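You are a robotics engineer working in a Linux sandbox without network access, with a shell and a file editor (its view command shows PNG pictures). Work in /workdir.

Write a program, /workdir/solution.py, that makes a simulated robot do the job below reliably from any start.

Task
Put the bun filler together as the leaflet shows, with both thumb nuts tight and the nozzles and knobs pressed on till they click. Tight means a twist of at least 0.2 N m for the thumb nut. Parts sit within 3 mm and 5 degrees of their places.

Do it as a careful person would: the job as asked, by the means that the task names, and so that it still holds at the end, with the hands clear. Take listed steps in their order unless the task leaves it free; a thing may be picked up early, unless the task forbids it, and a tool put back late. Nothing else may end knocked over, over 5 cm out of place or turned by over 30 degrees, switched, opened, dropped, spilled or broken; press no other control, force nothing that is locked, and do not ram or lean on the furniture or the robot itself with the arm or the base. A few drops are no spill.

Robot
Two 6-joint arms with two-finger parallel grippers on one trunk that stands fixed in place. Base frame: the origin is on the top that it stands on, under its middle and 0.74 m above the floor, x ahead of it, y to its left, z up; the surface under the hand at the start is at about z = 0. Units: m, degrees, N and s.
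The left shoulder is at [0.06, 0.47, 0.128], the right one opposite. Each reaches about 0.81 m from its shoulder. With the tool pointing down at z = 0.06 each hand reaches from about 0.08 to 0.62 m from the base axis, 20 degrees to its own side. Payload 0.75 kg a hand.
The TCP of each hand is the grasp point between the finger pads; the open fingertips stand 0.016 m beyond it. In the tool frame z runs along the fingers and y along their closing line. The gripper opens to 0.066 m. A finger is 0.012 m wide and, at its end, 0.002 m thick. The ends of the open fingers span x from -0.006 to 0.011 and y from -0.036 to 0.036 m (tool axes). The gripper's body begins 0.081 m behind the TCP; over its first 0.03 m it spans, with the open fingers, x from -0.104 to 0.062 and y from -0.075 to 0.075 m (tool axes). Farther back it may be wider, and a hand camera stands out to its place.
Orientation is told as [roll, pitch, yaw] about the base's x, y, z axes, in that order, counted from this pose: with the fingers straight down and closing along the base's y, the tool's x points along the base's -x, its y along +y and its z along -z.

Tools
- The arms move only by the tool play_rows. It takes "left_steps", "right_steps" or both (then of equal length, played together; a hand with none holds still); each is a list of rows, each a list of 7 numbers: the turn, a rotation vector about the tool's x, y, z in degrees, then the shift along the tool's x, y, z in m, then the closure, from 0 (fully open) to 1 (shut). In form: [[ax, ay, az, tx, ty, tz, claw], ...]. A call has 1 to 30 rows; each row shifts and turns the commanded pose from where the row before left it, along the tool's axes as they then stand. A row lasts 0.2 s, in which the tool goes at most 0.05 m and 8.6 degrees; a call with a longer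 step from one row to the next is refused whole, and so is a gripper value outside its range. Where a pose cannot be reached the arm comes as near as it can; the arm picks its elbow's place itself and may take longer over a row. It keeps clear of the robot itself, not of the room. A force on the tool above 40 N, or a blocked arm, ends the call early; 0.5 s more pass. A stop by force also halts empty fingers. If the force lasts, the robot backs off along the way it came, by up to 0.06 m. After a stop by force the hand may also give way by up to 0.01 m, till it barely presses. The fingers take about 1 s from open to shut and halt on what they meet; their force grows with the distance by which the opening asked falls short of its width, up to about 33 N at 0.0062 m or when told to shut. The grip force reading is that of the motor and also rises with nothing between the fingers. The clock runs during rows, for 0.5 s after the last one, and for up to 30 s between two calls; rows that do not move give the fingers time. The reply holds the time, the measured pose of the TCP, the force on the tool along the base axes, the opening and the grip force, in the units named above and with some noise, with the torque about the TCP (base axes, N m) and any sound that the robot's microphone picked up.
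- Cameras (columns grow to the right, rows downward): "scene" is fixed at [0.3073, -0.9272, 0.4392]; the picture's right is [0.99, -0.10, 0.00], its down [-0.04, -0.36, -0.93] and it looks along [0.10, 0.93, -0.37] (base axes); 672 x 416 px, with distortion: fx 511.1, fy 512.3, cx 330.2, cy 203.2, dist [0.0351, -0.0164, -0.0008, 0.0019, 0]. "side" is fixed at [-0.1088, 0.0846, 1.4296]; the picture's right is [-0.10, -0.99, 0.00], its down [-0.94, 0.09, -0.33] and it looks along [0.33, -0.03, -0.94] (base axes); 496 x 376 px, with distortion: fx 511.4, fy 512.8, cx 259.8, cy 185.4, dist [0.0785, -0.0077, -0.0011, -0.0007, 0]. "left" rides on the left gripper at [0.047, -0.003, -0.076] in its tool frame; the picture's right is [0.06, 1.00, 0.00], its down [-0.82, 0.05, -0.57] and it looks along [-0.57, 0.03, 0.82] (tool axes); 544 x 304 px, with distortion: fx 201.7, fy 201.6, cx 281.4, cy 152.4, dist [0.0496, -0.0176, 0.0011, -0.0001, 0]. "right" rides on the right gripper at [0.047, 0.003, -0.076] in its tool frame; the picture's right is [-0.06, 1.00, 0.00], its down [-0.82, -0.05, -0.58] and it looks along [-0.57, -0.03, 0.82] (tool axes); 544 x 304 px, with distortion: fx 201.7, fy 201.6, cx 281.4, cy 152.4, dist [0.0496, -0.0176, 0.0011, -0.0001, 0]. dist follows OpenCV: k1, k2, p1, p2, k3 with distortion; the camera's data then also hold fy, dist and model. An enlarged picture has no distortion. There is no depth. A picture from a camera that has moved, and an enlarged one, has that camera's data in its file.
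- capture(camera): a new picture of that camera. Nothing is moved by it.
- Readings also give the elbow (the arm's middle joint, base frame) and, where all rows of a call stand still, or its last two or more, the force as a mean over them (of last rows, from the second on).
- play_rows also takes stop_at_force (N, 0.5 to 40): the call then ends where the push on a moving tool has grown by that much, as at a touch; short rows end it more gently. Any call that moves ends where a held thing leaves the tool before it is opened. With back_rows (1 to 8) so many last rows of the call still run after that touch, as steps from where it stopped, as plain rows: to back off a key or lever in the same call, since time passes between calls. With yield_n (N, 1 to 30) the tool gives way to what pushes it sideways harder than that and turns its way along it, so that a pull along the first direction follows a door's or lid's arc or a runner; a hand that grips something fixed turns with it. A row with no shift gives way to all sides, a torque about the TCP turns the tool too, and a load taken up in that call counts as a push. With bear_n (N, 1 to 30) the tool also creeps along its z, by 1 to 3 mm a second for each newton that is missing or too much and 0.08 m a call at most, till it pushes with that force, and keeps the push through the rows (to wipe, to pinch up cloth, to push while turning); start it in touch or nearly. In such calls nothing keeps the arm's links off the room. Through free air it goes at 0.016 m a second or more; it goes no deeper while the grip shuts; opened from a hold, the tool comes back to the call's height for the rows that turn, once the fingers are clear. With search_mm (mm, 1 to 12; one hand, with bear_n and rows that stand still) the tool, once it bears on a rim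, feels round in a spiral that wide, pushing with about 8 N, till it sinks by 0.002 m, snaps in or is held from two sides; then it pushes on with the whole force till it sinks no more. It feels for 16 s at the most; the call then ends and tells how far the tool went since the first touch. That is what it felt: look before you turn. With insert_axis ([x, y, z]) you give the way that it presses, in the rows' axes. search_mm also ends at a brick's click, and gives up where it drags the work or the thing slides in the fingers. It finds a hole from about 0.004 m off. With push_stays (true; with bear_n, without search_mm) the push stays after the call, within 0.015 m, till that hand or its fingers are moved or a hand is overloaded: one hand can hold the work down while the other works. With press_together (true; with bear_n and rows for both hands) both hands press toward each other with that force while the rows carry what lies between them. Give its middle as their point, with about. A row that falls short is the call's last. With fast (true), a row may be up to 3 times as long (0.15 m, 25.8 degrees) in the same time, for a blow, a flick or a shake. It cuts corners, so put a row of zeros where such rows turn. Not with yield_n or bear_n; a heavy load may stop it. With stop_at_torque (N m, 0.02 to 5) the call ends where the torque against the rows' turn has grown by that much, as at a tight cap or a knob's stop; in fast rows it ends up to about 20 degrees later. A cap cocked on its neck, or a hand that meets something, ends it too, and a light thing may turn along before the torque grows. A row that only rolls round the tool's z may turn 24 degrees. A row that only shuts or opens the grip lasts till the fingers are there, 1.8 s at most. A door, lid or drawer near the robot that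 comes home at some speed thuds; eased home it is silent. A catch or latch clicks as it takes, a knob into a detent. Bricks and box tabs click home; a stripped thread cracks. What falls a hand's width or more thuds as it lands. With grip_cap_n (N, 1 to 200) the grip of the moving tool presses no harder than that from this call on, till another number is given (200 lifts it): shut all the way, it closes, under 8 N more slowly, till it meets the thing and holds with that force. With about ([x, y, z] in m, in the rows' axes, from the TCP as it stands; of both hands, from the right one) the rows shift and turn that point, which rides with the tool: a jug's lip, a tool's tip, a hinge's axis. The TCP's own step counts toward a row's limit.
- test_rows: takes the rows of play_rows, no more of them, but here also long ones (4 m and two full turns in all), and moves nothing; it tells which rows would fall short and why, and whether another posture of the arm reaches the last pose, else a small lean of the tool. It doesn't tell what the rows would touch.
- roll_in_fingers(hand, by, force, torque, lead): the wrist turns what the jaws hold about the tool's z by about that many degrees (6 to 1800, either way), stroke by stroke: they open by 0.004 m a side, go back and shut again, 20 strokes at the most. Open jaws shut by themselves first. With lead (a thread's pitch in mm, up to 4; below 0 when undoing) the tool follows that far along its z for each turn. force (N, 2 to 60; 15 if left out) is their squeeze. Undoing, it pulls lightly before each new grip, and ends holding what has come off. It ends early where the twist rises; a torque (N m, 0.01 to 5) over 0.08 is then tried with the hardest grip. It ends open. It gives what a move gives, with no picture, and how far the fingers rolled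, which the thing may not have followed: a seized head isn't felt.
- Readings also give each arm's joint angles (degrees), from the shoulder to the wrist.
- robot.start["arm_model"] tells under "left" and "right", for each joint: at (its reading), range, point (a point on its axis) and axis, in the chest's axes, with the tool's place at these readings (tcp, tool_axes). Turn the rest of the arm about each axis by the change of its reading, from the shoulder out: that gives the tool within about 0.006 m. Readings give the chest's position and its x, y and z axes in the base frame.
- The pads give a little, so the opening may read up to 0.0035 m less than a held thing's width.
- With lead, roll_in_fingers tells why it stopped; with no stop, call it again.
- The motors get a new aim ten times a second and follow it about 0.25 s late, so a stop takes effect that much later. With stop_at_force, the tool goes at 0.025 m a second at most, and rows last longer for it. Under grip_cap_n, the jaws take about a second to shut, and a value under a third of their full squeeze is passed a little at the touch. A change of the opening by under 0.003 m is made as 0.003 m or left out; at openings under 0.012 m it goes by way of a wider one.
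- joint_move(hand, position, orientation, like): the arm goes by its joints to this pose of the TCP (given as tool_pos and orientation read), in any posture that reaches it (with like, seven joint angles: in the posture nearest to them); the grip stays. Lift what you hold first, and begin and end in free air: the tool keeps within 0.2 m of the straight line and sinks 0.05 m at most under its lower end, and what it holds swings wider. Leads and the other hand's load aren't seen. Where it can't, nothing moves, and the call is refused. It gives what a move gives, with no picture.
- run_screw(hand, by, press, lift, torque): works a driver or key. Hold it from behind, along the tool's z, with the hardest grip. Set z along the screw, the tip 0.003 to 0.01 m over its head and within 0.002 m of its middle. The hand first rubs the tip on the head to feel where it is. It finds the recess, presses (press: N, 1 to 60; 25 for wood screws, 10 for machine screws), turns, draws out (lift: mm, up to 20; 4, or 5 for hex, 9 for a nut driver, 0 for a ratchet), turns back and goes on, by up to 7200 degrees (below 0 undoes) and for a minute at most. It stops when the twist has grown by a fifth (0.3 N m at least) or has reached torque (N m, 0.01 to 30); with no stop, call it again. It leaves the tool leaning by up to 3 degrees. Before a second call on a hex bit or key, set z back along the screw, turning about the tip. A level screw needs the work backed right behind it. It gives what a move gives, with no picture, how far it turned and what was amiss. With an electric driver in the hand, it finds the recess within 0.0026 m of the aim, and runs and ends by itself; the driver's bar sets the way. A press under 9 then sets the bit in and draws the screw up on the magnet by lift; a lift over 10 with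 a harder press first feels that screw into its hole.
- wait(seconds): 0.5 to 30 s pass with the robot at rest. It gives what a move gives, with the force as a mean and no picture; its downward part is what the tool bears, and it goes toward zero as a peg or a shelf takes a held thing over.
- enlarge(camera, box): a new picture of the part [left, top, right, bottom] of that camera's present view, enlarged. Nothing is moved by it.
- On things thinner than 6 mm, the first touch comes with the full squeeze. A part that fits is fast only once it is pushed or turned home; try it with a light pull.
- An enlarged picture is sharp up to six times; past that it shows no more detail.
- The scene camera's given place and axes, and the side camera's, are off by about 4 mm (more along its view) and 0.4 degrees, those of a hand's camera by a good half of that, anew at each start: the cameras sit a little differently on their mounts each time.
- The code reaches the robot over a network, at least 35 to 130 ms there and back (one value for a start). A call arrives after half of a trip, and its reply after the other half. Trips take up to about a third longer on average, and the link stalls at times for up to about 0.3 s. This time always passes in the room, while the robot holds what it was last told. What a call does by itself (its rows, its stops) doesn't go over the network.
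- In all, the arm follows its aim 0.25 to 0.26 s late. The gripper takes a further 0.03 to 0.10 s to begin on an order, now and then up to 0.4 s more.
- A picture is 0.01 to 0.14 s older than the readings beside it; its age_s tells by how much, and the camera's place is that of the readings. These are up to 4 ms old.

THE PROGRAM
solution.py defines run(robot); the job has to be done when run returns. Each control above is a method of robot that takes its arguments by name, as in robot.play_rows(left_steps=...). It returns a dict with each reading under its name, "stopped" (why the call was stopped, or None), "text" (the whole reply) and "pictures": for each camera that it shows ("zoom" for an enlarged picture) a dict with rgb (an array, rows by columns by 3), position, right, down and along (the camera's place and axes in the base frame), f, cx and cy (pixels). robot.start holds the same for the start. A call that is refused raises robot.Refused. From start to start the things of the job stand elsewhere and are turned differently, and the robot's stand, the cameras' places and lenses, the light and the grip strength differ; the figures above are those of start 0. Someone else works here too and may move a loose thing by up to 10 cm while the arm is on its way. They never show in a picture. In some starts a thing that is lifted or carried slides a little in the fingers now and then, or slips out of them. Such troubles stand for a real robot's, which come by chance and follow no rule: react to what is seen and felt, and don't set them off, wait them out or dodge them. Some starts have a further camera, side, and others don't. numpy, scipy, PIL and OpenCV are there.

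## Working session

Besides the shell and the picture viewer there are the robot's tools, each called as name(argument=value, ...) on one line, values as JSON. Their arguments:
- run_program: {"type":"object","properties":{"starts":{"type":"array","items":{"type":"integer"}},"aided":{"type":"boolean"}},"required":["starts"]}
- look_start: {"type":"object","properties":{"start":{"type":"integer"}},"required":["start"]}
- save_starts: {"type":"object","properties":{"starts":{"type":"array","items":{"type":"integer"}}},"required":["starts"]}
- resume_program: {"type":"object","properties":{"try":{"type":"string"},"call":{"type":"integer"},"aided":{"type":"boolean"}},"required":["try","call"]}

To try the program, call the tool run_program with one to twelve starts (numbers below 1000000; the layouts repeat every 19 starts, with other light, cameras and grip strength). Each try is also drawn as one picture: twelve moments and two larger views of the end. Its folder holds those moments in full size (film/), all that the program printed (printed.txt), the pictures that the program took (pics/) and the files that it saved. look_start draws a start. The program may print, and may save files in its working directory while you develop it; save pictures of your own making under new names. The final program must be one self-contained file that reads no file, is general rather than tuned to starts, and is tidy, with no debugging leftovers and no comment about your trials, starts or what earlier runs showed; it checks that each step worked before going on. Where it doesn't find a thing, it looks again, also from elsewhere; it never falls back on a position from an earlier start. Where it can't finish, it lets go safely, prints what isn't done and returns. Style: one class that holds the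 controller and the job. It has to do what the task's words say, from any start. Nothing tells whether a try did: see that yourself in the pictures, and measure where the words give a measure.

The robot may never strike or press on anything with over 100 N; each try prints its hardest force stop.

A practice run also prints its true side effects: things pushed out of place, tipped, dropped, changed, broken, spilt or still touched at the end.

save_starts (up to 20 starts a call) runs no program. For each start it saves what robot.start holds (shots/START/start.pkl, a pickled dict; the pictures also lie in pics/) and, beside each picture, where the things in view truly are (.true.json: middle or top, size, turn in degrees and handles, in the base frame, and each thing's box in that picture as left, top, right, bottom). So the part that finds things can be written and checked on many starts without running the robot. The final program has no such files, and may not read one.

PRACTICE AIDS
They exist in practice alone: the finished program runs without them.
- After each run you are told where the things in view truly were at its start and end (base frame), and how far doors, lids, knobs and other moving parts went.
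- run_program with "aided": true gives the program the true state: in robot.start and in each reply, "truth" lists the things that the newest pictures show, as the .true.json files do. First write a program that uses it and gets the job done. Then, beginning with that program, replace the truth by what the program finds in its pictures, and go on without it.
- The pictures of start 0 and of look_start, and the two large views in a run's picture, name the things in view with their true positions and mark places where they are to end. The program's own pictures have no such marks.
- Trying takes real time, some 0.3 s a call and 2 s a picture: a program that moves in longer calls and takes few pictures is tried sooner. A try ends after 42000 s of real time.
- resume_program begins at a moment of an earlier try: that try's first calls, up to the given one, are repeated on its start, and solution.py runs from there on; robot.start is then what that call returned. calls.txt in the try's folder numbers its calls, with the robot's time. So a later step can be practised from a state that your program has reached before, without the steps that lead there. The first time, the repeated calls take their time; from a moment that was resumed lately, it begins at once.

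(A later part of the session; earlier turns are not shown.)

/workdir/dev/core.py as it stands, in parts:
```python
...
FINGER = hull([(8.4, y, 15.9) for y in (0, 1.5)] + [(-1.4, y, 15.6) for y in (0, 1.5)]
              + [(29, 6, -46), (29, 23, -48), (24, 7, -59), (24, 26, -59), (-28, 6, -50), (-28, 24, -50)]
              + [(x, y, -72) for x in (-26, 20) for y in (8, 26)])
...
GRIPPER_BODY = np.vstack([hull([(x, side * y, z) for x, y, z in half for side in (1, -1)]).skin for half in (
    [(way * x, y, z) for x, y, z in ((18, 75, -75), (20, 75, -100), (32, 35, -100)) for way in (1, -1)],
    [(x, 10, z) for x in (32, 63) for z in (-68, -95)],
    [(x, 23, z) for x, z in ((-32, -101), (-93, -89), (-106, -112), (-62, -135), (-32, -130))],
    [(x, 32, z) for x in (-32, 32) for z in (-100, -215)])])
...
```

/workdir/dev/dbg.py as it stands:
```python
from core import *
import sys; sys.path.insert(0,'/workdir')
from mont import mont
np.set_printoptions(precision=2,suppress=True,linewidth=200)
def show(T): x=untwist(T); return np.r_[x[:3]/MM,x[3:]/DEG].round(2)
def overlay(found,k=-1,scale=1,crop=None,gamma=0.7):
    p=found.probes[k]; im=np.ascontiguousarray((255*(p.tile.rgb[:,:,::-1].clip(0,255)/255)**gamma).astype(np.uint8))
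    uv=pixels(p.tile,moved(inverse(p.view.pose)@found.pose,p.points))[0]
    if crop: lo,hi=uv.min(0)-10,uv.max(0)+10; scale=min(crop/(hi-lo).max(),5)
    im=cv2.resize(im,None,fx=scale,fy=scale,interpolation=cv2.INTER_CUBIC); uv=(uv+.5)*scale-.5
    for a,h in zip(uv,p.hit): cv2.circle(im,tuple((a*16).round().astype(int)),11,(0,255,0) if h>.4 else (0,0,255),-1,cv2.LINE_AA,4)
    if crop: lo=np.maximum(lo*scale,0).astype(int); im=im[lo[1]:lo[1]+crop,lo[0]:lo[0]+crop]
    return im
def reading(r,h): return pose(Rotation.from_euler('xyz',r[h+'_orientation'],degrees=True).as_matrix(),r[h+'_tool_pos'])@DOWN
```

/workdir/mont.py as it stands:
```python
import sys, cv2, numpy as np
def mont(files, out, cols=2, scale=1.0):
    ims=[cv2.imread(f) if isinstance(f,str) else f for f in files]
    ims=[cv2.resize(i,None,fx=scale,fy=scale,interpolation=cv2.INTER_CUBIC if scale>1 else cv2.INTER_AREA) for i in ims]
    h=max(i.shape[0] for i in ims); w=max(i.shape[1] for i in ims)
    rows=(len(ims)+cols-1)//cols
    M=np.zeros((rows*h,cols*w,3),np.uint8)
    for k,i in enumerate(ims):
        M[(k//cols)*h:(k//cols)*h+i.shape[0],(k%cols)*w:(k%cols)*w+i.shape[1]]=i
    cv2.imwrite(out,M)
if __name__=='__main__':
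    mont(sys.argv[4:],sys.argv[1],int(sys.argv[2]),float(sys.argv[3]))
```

```bash
cd /workdir && for d in runs/05[124]_start*; do awk -v d=$d '/STEP 18/{p=1} p&&/measure_filler/&&!q{s=s" "$5" "$6" "$7$8","$9; } p&&/SINK/{q=1; if($4=="False")n++} p&&/bear/{b++} END{print d, substr(s,1,100), "stuck",n+0,"bear",b+0}' $d/log.txt | sed 's/\[ */[/; s/  */ /g'; done
```

```text
runs/051_start25 q0.72 e111 [1.1,0.3 stuck 0 bear 0
runs/051_start26 q0.45 e4 [0.,-0.1 stuck 0 bear 0
runs/051_start28 q0.59 e206 [0.5,0.3 stuck 0 bear 0
runs/051_start30 q0.70 e178 [1.1,0.6 stuck 0 bear 0
runs/051_start34 q0.59 e420 [1.,0.2 stuck 0 bear 0
runs/051_start37 q0.48 e1014 [0.3,-0.8 stuck 0 bear 0
runs/051_start43 q0.61 e1025 [2.5,0.2 stuck 0 bear 1
runs/051_start46 q0.61 e570 [1.1,0. stuck 0 bear 0
runs/052_start190 q0.69 e150 [1.,-0.7 stuck 0 bear 0
runs/052_start191 q0.62 e360 [2.2,0.5 stuck 0 bear 0
runs/052_start192 q0.72 e18 [-0.-1.1,-0.1 stuck 0 bear 0
runs/052_start193 q0.63 e628 [1.3,-0.1 stuck 0 bear 0
runs/052_start194 q0.59 e1202 [1.6,-0.2 stuck 0 bear 0
runs/052_start195 q0.59 e831 [3.3,-0. stuck 0 bear 0
runs/052_start200 q0.64 e621 [2.6,0.9 stuck 0 bear 0
runs/052_start202 q0.60 e626 [3.1,0.4 stuck 0 bear 2
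runs/052_start203 q0.63 e399 [1.2,-1.1 stuck 0 bear 0
runs/052_start204 q0.57 e436 [1.6,0.3 stuck 0 bear 0
runs/052_start206 q0.60 e544 [0.8,-0.2 stuck 0 bear 0
runs/052_start207 q0.55 e360 [1.5,0.4 stuck 0 bear 0
runs/054_start380 q0.65 e279 [1.1,-0.3 stuck 0 bear 0
runs/054_start382 stuck 0 bear 0
runs/054_start385 q0.64 e548 [2.8,0.6 stuck 0 bear 0
runs/054_start386 q0.63 e343 [1.8,0.9 stuck 0 bear 0
runs/054_start387 q0.00 e0 [0.0.,0. q0.40 e25 [12.1-7.4,0.5 stuck 24 bear 73
runs/054_start388 q0.59 e498 [0.3,-0.8 stuck 0 bear 0
runs/054_start389 q0.70 e235 [0.3,0.2 stuck 0 bear 0
runs/054_start390 q0.46 e527 [1.7,0.2 stuck 0 bear 0
runs/054_start391 q0.75 e166 [1.5,0.9 stuck 0 bear 0
runs/054_start394 q0.59 e415 [1.1,-0.4 stuck 0 bear 0
runs/054_start395 q0.60 e630 [2.9,0.5 stuck 0 bear 0
runs/054_start398 q0.58 e867 [1.4,-1. stuck 0 bear 1
```

```bash
cd /workdir && cat runs/05[124]_start*/log.txt | awk '/STEP/{st=$4} /measure_filler/{e=substr($6,2)+0; if (e<250) c[st]++; n[st]++; if(!(st in mn)||e<mn[st])mn[st]=e} END{for(s in n) print s,n[s],c[s]+0,mn[s]}' | sort -n; cd runs/054_start387/dbg;  python /workdir/mont.py /tmp/m.png 3 0.9 1149_measure_hold_seek.jpg 1423_measure_filler_seek.jpg 1534_measure_filler_seek.jpg
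```

```text
0 66 0 356
1 66 0 355
2 67 0 478
3 72 0 462
4 64 0 313
5 64 1 162
6 65 0 314
7 111 0 341
8 98 0 303
9 68 0 858
10 62 0 1082
11 69 0 929
12 65 0 1025
13 77 0 358
14 62 0 662
15 62 1 183
16 91 0 355
17 62 0 816
18 106 45 0
```

View /tmp/m.png

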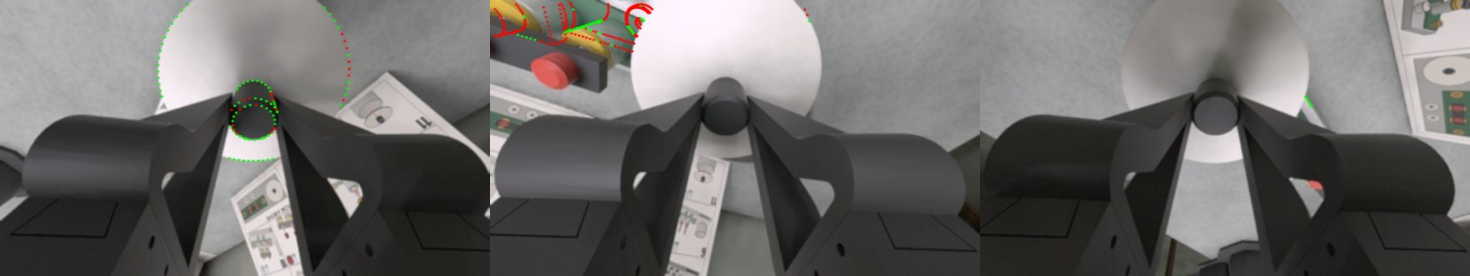

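```bash
cd /workdir && ./lg 054 389 | awk '/STEP 13/{p=1} /checkpoint 13/{p=0} p' | grep -v "measure_hold fit" | cut -c1-150 | head -40; ./sm 054 398 | grep '!!' -A1 | cut -c1-500; cat > /tmp/w.py <<'EOF'
from harness import *
print(len(FINGER.skin),len(GRIPPER_BODY))
EOF
PYTHONPATH=dev:$PYTHONPATH python /tmp/w.py
```

```text
[904 1240s] STEP 13 push bar
[904 1240s] PLAN push bar [406. 372. -2.] left 20/20 cost 4.4 to seat 0s
[904 1240s] PICK push bar left [406. 372. -2.] cost 4.35 slant 0.00 lean 20.00
[908 1248s] locate seek q0.73 e113 [-1.2 0.2 1. 0. 0.4 -0.2]
[909 1250s] settle True 1 [-0. -0.2 0.4]
[910 1250s] locate seek q0.81 e119 [1.1 -0.3 1. -0. -0.2 -0.]
[911 1251s] settle True 1 [0.7 0.1 0.1]
[914 1254s] measure_hold seek q0.75 e111 [-0.9 -0.2 -1. 0. 0.3 0.1]
[914 1254s] hold [2.5 0.2 12.9] axis [-19.7 0.] w 25.00
[917 1259s] measure_hold seek q0.87 e224 [-0.3 0. -0.4 0. 0. -0.]
[917 1259s] hold [2.4 0.2 13.3] axis [-19.7 0.1] w 25.00
[917 1259s] measure_filler seek q0.60 e493 [0.8 0.2 -0. -0. 0. 0.2]
[917 1259s] measure_seat fit q0.00 e0 [0. 0. 0. 0. 0. 0.]
[917 1259s] measure_seat fit q0.00 e0 [0. 0. 0. 0. 0. 0.]
[918 1261s] settle True 1 [0.1 -0.9 0.4]
[919 1262s] stir from [1.1 0.1 25.2] F [7.3, -9.6, 2.1]
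[921 1267s] bear 6 [-2.4 0.1 -0.] [-0.2 -2.4 24.1] F [-6.8, 7.8, 4.0] 25.00
[921 1267s] SINK False [-0.2 -2.4 24.1] F [-6.8, 7.8, 4.0]
[924 1268s] measure_hold seek q0.85 e225 [-0.2 -0. 0.1 0. 1.1 0.1]
[924 1268s] hold [2.3 0.2 13.2] axis [-18.6 0.1] w 25.00
[924 1268s] measure_filler seek q0.59 e496 [0. 0.2 0.7 0. 0.1 0.1]
[924 1268s] measure_seat fit q0.00 e0 [0. 0. 0. 0. 0. 0.]
[924 1268s] measure_seat fit q0.00 e0 [0. 0. 0. 0. 0. 0.]
[926 1271s] settle True 2 [0.6 -0.7 -0.3]
[927 1272s] stir from [1.2 -0.8 24.4] F [4.8, -6.6, -0.2]
[929 1277s] stir from [0.5 0.3 16.8] F [3.7, -3.3, 14.7]
[931 1282s] bear 6 [-1.3 0.7 0.2] [-0.8 -1.3 16.] F [1.1, 0.1, 10.8] 25.00
[931 1282s] SINK False [-0.8 -1.3 16.] F [1.1, 0.1, 10.8]
[934 1283s] measure_hold seek q0.79 e207 [-1.2 0.1 1.7 -0. 11.9 0.1]
[934 1283s] hold [2.2 0.1 11.7] axis [-6.7 0.1] w 25.00
[934 1283s] PRINT Setback: the push bar has shifted too far in the fingers
[937 1288s] measure_hold seek q0.88 e109 [-0.1 -0.1 -0.2 -0. 0.4 -0.1]
[937 1288s] hold [2.3 0.2 11.9] axis [-6.3 0.1] w 25.00
[940 1293s] ASIDE [255. 0. 0.]
[941 1294s] STEP 13 push bar
[941 1294s] PLAN push bar [254. -1. 0.] right 30/30 cost 6.8 to seat 0s
[941 1294s] PICK push bar right [254. -1. 0.] cost 6.77 slant 0.00 lean 30.00
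[945 1303s] locate seek q0.83 e111 [0.8 -1. 0.3 -0. 0.1 0.3]
[946 1305s] settle True 1 [0.3 -1. 0.1]
[947 1305s] locate seek q0.82 e121 [0.7 0. -0.4 -0. -0. 0.1]
505s 6 clamp: <0s> <right 5/5 2.5> STOP[the held thing left the tool; the comman] !!Setback: the clamp plate is not between the fingers
547s 6 clamp: 552s] MISSING [] <right 20/20 4.6> press(6,False) =[0.1 0.3 -0.6 0. 0.1 -0.4]  
--
1349s 16 nozzle: <0s> STOP[the held thing left the tool; the comman] !!Setback: the nozzle is not between the fingers
1365s 16 nozzle: 1371s] MISSING [] !!Setback: the nozzle is not where it was
1445s 16 nozzle: 1455s] MISSING [] <1s> *snap* press(28,True) =[-0.2 -0.6 1.3 -1. 1.4 -0.]  
93 143
```

```bash
cd /workdir; ls; wc -l src/*; cat src/build.sh; cat dev/ed.py; cat dev/harness.py
```

```text
__pycache__
dev
lg
mont.py
pics
runs
shots
sm
solution.py
src
start0
tx
v
  350 src/a_geometry.py
  115 src/b_parts.py
    2 src/build.sh
  252 src/c_vision.py
  266 src/d_motion.py
  159 src/e_looking.py
  102 src/f_searching.py
  142 src/g_planning.py
  434 src/h_handling.py
 1822 total
#!/bin/bash
cd /workdir/src; cat [a-y]_*.py > ../dev/core.py
def sub(p,a,b,n=1):
    p='/workdir/src/'+[f for f in __import__('os').listdir('/workdir/src') if f.startswith(p+'_')][0] if len(p)==1 else p
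    s=open(p).read(); assert s.count(a)>=1,(p,a); assert n!=1 or s.count(a)==1,(p,a,s.count(a)); open(p,'w').write(s.replace(a,b))
"""Practice harness: logging, overlays, checkpoints."""
import sys,os,pickle,time,copy,traceback
import core
from dbg import *
class Tap:
    def __init__(s,robot): s._r=robot; s.n=0; s.start=robot.start; s.Refused=robot.Refused; s.t=robot.start.get('time_s',0); s.f=open('log.txt','a',buffering=1); s.texts=open('texts.txt','a',buffering=1); s.truth=robot.start.get('truth')
    def __getattr__(s,k):
        fn=getattr(s._r,k)
        def call(**a):
            r=fn(**a); s.n+=1; s.t=r.get('time_s',s.t); s.truth=r.get('truth') or s.truth
            if k!='enlarge':
                s.texts.write(f'--- {s.n} {k} {({x:(y if not x.endswith("steps") else len(y)) for x,y in a.items()})}\n{r["text"]}\n')
                if r['stopped']: s.log('STOP',r['stopped'][:110])
                x=[l for l in r['text'].split('\n') if l and not l.startswith(('left','right','chest','time','stop'))]
                if x: s.log('TEXT',x,[k for k in r if 'sound' in k or 'heard' in k])
            return r
        return call
    def log(s,*a): s.f.write(f'[{s.n} {s.t:.0f}s] '+' '.join(f'{x:.2f}' if isinstance(x,float) else str(x) for x in a)+'\n')
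class P(pickle.Pickler):
    def persistent_id(s,o):
        if isinstance(o,Record) and getattr(o,'name',None) in KINDS and KINDS[o.name] is o: return o.name
class U(pickle.Unpickler):
    def persistent_load(s,n): return KINDS[n]
def dump(o,f): P(open(f,'wb')).dump(o)
def load(f): return U(open(f,'rb')).load()
def checkpoint(job,name):
    st={k:v for k,v in vars(job).items() if k not in(('robot',) if name=='search' else ('robot','views')) and not callable(v)}
    dump(dict(st=st,n=job.robot.n,pics=job.robot.start['pictures'],t=job.robot.t),f'ck_{name}.pkl'); job.robot.log('checkpoint',name)
def restore(cls,tap,path,back=0):
    d=load(path); job=cls.__new__(cls); vars(job).update(oriented=True,seat_empty=True,mishaps=[]); vars(job).update(d['st']); job.robot=tap; job.reply=d['st'].get('reply',tap.start); tap.start=dict(tap.start,pictures=d['pics']); tap.n=d['n']-back; return job
def snap(job,name,im):
    os.makedirs('dbg',exist_ok=True); cv2.imwrite(f'dbg/{job.robot.n:04d}_{name}.jpg',im,[cv2.IMWRITE_JPEG_QUALITY,88])
def slim(view):
    return Record(camera=view.camera,pose=view.pose,fingers=[T for _,T in view.bodies],pics=[t.pic for t in view.tiles])
def fat(v):
    return Record(camera=v.camera,pose=v.pose,bodies=[([FINGER],T) for T in v.fingers],tiles=[_tile_of(dict(p,rgb=cv2.imread(p['rgb'])[:,:,::-1]) if isinstance(p['rgb'],str) else p) for p in v.pics])
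_tile=core.tile_of
def _tile_of(p,w=None):
    w=p['white'] if w is None else w; t=_tile(p,w); t.pic=dict(p,white=w); return t
core.tile_of=_tile_of
import functools,inspect
class Traced(BunFillerAssembler):
    """Logs what the job does."""
    snaps=True
    def log(s,*a): s.robot.log(*a)
    def trace(s):
        s.__dict__.setdefault('moves',[]); s.__dict__.setdefault('views',[]); f0=core.__dict__.setdefault('_fit0',core.fit); s0=core.__dict__.setdefault('_seek0',core.seek); depth=[0]
        def note(f,guess,tag,view,shapes,a,k):
            fr=sys._getframe(2); who=fr.f_code.co_name
            if who=='examine': who=fr.f_back.f_code.co_name
            if who not in SNAP: return
            s.log('    ',who,tag,f'q{f.quality:.2f} e{f.extent:.0f}',show(inverse(guess)@f.pose).round(1))
            if s.snaps and f.probes: snap(s,who+'_'+tag,overlay(f))
        def fit(view,shapes,guess,*a,**k):
            f=f0(view,shapes,guess,*a,**k)
            if not depth[0]: note(f,guess,'fit',view,shapes,a,k)
            return f
        def seek(view,shapes,guess,*a,**k):
            depth[0]+=1
            try: f=s0(view,shapes,guess,*a,**k)
            finally: depth[0]-=1
            note(f,guess,'seek',view,shapes,a,k); return f
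        core.fit,core.seek=fit,seek
        def pr(*a):
            s.log('PRINT',*a); print(*a)
        core.print=pr
    def drive(s,hand,path,speed=1.0,free=True,**o):
        a=s.arms[hand]; r=dict(h=hand,q0=s.joints(hand),goal=np.array(path[-1]),d0=a.direction.copy(),drift=a.drift.copy(),droop=a.droop[1],free=free,t0=s.robot.t,tip=s.tip(hand),held=a.held.kind.name if a.held else None,off=a.offset.copy())
        ok=super().drive(hand,path,speed,free,**o)
        r.update(q=s.joints(hand),d=a.direction.copy(),cmd=a.command.copy(),t=s.robot.t,ok=ok); s.moves.append(r); return ok
    def where(s,hand,seat): return (show(inverse(seat)@s.held_pose(hand))[:3].round(1) if s.arms[hand].held else None),'F',s.reply[hand+'_force']
    def settle(s,hand,target,*a,**k):
        n=s.robot.n; ok=super().settle(hand,target,*a,**k); s.log('   settle',ok,s.robot.n-n,((s.tool(hand)-target)[:3]@np.r_[s.tip(hand),1]/MM).round(1)); return ok
    def sink(s,hand,seat,*a,**k):
        s._seat=seat; ok=super().sink(hand,seat,*a,**k); s.log('  SINK',ok,*s.where(hand,seat)); return ok
    def stir(s,hand,*a,**k):
        s.log('   stir from',*s.where(hand,s._seat)); return super().stir(hand,*a,**k)
    def bear(s,hand,target,force):
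        super().bear(hand,target,force); s.log('   bear',force,((s.tool(hand)-target)[:3]@np.r_[s.tip(hand),1]/MM).round(1),*s.where(hand,s._seat),s.opening(hand)/MM)
    def press(s,hand,target,force):
        s._pt=target; s._pl=[]
        try: super().press(hand,target,force)
        finally: s._pt=None
        s.log('  PRESS',force,s.clicked,' '.join(s._pl))
    def follow(s,hand,postures,push=0,**o):
        ok=super().follow(hand,postures,push,**o)
        if getattr(s,'_pt',None) is not None: s._pl.append('%.0f:%.1f,%.1f,%.1f/%.0f'%(push,*(s.miss(hand,s._pt)/MM),s.reply[hand+'_force'][2]))
        return ok
    def insert(s,hand,step):
        if step.finish!='set': checkpoint(s,'pre%d'%[x is step for x in STEPS].index(True))
        return super().insert(hand,step)
    def plan(s,thing,step):
        t=time.process_time(); m=super().plan(thing,step); tl=lambda T:int(round(np.arctan2(-T[2,0],-T[2,2])/DEG))
        s.log('PLAN',thing.kind.name,(thing.pose[:3,3]/MM).round(),None if m is None else f'{m.hand} {tl(m.take)}/{tl(m.put)} cost {m.cost:.1f} to {"seat" if m.place is None else (m.place[:3,3]/MM).round()}',f'{time.process_time()-t:.0f}s'); return m
    def measure_hold(s,hand,view=None):
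        super().measure_hold(hand,view); a=s.arms[hand]
        s.log('   hold',(a.hold@lift(a.held.kind.grip))[:3,3].round(4)/MM,'axis',(np.arcsin(a.hold[:2,2])/DEG).round(1),'w',s.opening(hand)/MM)
    def spot(s,view):
        s.views.append(dict(view=slim(view),known=list(s.things),close=[],base=s.base,leaflet=s.leaflet)); t=time.process_time(); n=len(s.things); super().spot(view)
        s.log('SPOT',view.camera,(view.pose[:3,3]/MM).round(),f'{time.process_time()-t:.0f}s',len(s.views[-1]['close']),'looks',[x.kind.name for x in s.things[n:]])
        snap(s,'wide',view.tiles[0].pic['rgb'][:,:,::-1])
    def identify(s,camera,rivals):
        s._ex=[]; rivals=list(rivals); n=len(s.things); ex=s.examine
        def examine(view,kind,T,*a):
            f=ex(view,kind,T,*a); s._ex.append((view,kind,T,f)); return f
        s.examine=examine
        try: super().identify(camera,rivals)
        finally: del s.examine
        ok=len(s.things)>n
        s.views[-1]['close'].append(dict(view=slim(s._ex[0][0]),rivals=rivals,ok=ok,res=[(k.name,T,f.quality,f.extent,f.pose) for v,k,T,f in s._ex]))
        v,k,T,f=max(s._ex,key=lambda e:e[3].quality); s._ex=None
        if f.probes:
            im=overlay(f); cv2.putText(im,f'{ok} {k.name} {T[2,2]:.1f} q{f.quality:.2f} s{max(g.score for g in rivals):.2f}',(5,25),0,.8,(0,255,255),2); snap(s,'id',im)
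    def placement(s,hand,thing,step):
        e=super().placement(hand,thing,step); s.log('PLACED',thing.kind.name,show(e).round(1),'clicked',s.clicked,s.truth(s.base@step.seat@lift(thing.kind.height/2))); return e
    def truth(s,T):
        try:
            tr=s.robot.truth
            if not tr: return ''
            if isinstance(tr,dict): tr=tr['things']
            b=min(tr,key=lambda t:length(np.array(t['centre'])-T[:3,3]))
            return f"truth {b['name']} {((np.array(b['centre'])-T[:3,3])/MM).round()} tilt {b.get('tilt')}" if length(np.array(b['centre'])-T[:3,3])<.03 else ''
        except Exception as e: return repr(e)+str(s.robot.truth)[:200]
    def rolling_grasp(s,*a):
        t=time.process_time(); h,T,st=r=super().rolling_grasp(*a); s._home=T
        s.log('STROKES',h+'%.0f'%(2*st/DEG),'tilt%.0f,%.0f/e%.0f'%(T[2,0]/DEG,T[2,1]/DEG,joints_for(h,T)[2]/DEG),'%.0fs'%(time.process_time()-t)); return r
    def wrist_torque(s,hand):
        t=super().wrist_torque(hand); q=s.joints(hand)[5]
        if s.opening(hand)<.031: s._w=t,q,(((s.tool(hand)-s._home)@lift(.012))[:3,3]/MM).round(1)
        else:
            s._k+=1
            if s._k%6==1 or t-s._w[0]>.1: s.log('   turn',s._k,s._w[2],'twist',float(t-s._w[0]),'windup',float((q-s._w[1])/DEG))
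        return t
    def tighten(s,*a):
        s._k=0; ok=super().tighten(*a); s.log('SCREWED',ok,s._k); return ok
    def pick_up(s,m):
        s.log('PICK',m.thing.kind.name,m.hand,(m.thing.pose[:3,3]/MM).round(),'cost',float(m.cost),'slant',float(m.take[2,1]/DEG),'lean',float(np.arctan2(-m.take[2,0],-m.take[2,2])/DEG)); super().pick_up(m)
    def set_aside(s,h):
        super().set_aside(h); s.log('ASIDE',(s.arms[h].move.place[:3,3]/MM).round())
    def search(s,*a,**k):
        super().search(*a,**k); s.log('MISSING',[k.name for k in s.missing()])
    def carry_out(s,step):
        i=[x is step for x in STEPS].index(True); s.log('STEP',i,step.kind.name); s._seat=s.base@step.seat; super().carry_out(step); checkpoint(s,i)
    def go(s,first=None,last=len(STEPS)):
        s.trace()
        try:
            if first is None:
                if not s.persist(s.get_bearings): return
                s.log('base',show(s.base),'leaflet',None if s.leaflet is None else show(s.leaflet)); checkpoint(s,'bearings')
            if first in (None,'search'):
                if not s.persist(s.search): return
                for t in s.things: s.log('  thing',t.kind.name,(middle_of(t.kind,t.pose)/MM).round(),t.pose[:3,2].round(2),s.truth(t.pose@lift(t.kind.height/2)))
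                s.log('leaflet',show(s.leaflet)); checkpoint(s,'search'); first='room'
            if first=='room':
                s.persist(s.make_room); checkpoint(s,'room'); first=0
            for i in range(first,last):
                if not s.persist(s.carry_out,STEPS[i]): s.log('FAILED',i); print('FAILED',i); break
            else: s.log('DONE',last)
            s.persist(s.park)
        except Exception: s.log(traceback.format_exc()); print(traceback.format_exc())
        checkpoint(s,'end')
def again(robot,run,name,first,last=len(STEPS),cls=Traced):
    import glob
    restore(cls,Tap(robot),glob.glob(f'/workdir/runs/{run}*/ck_{name}.pkl')[0]).go(first,last)
SNAP=('locate','measure_hold','measure_seat','measure_filler','placement')
```

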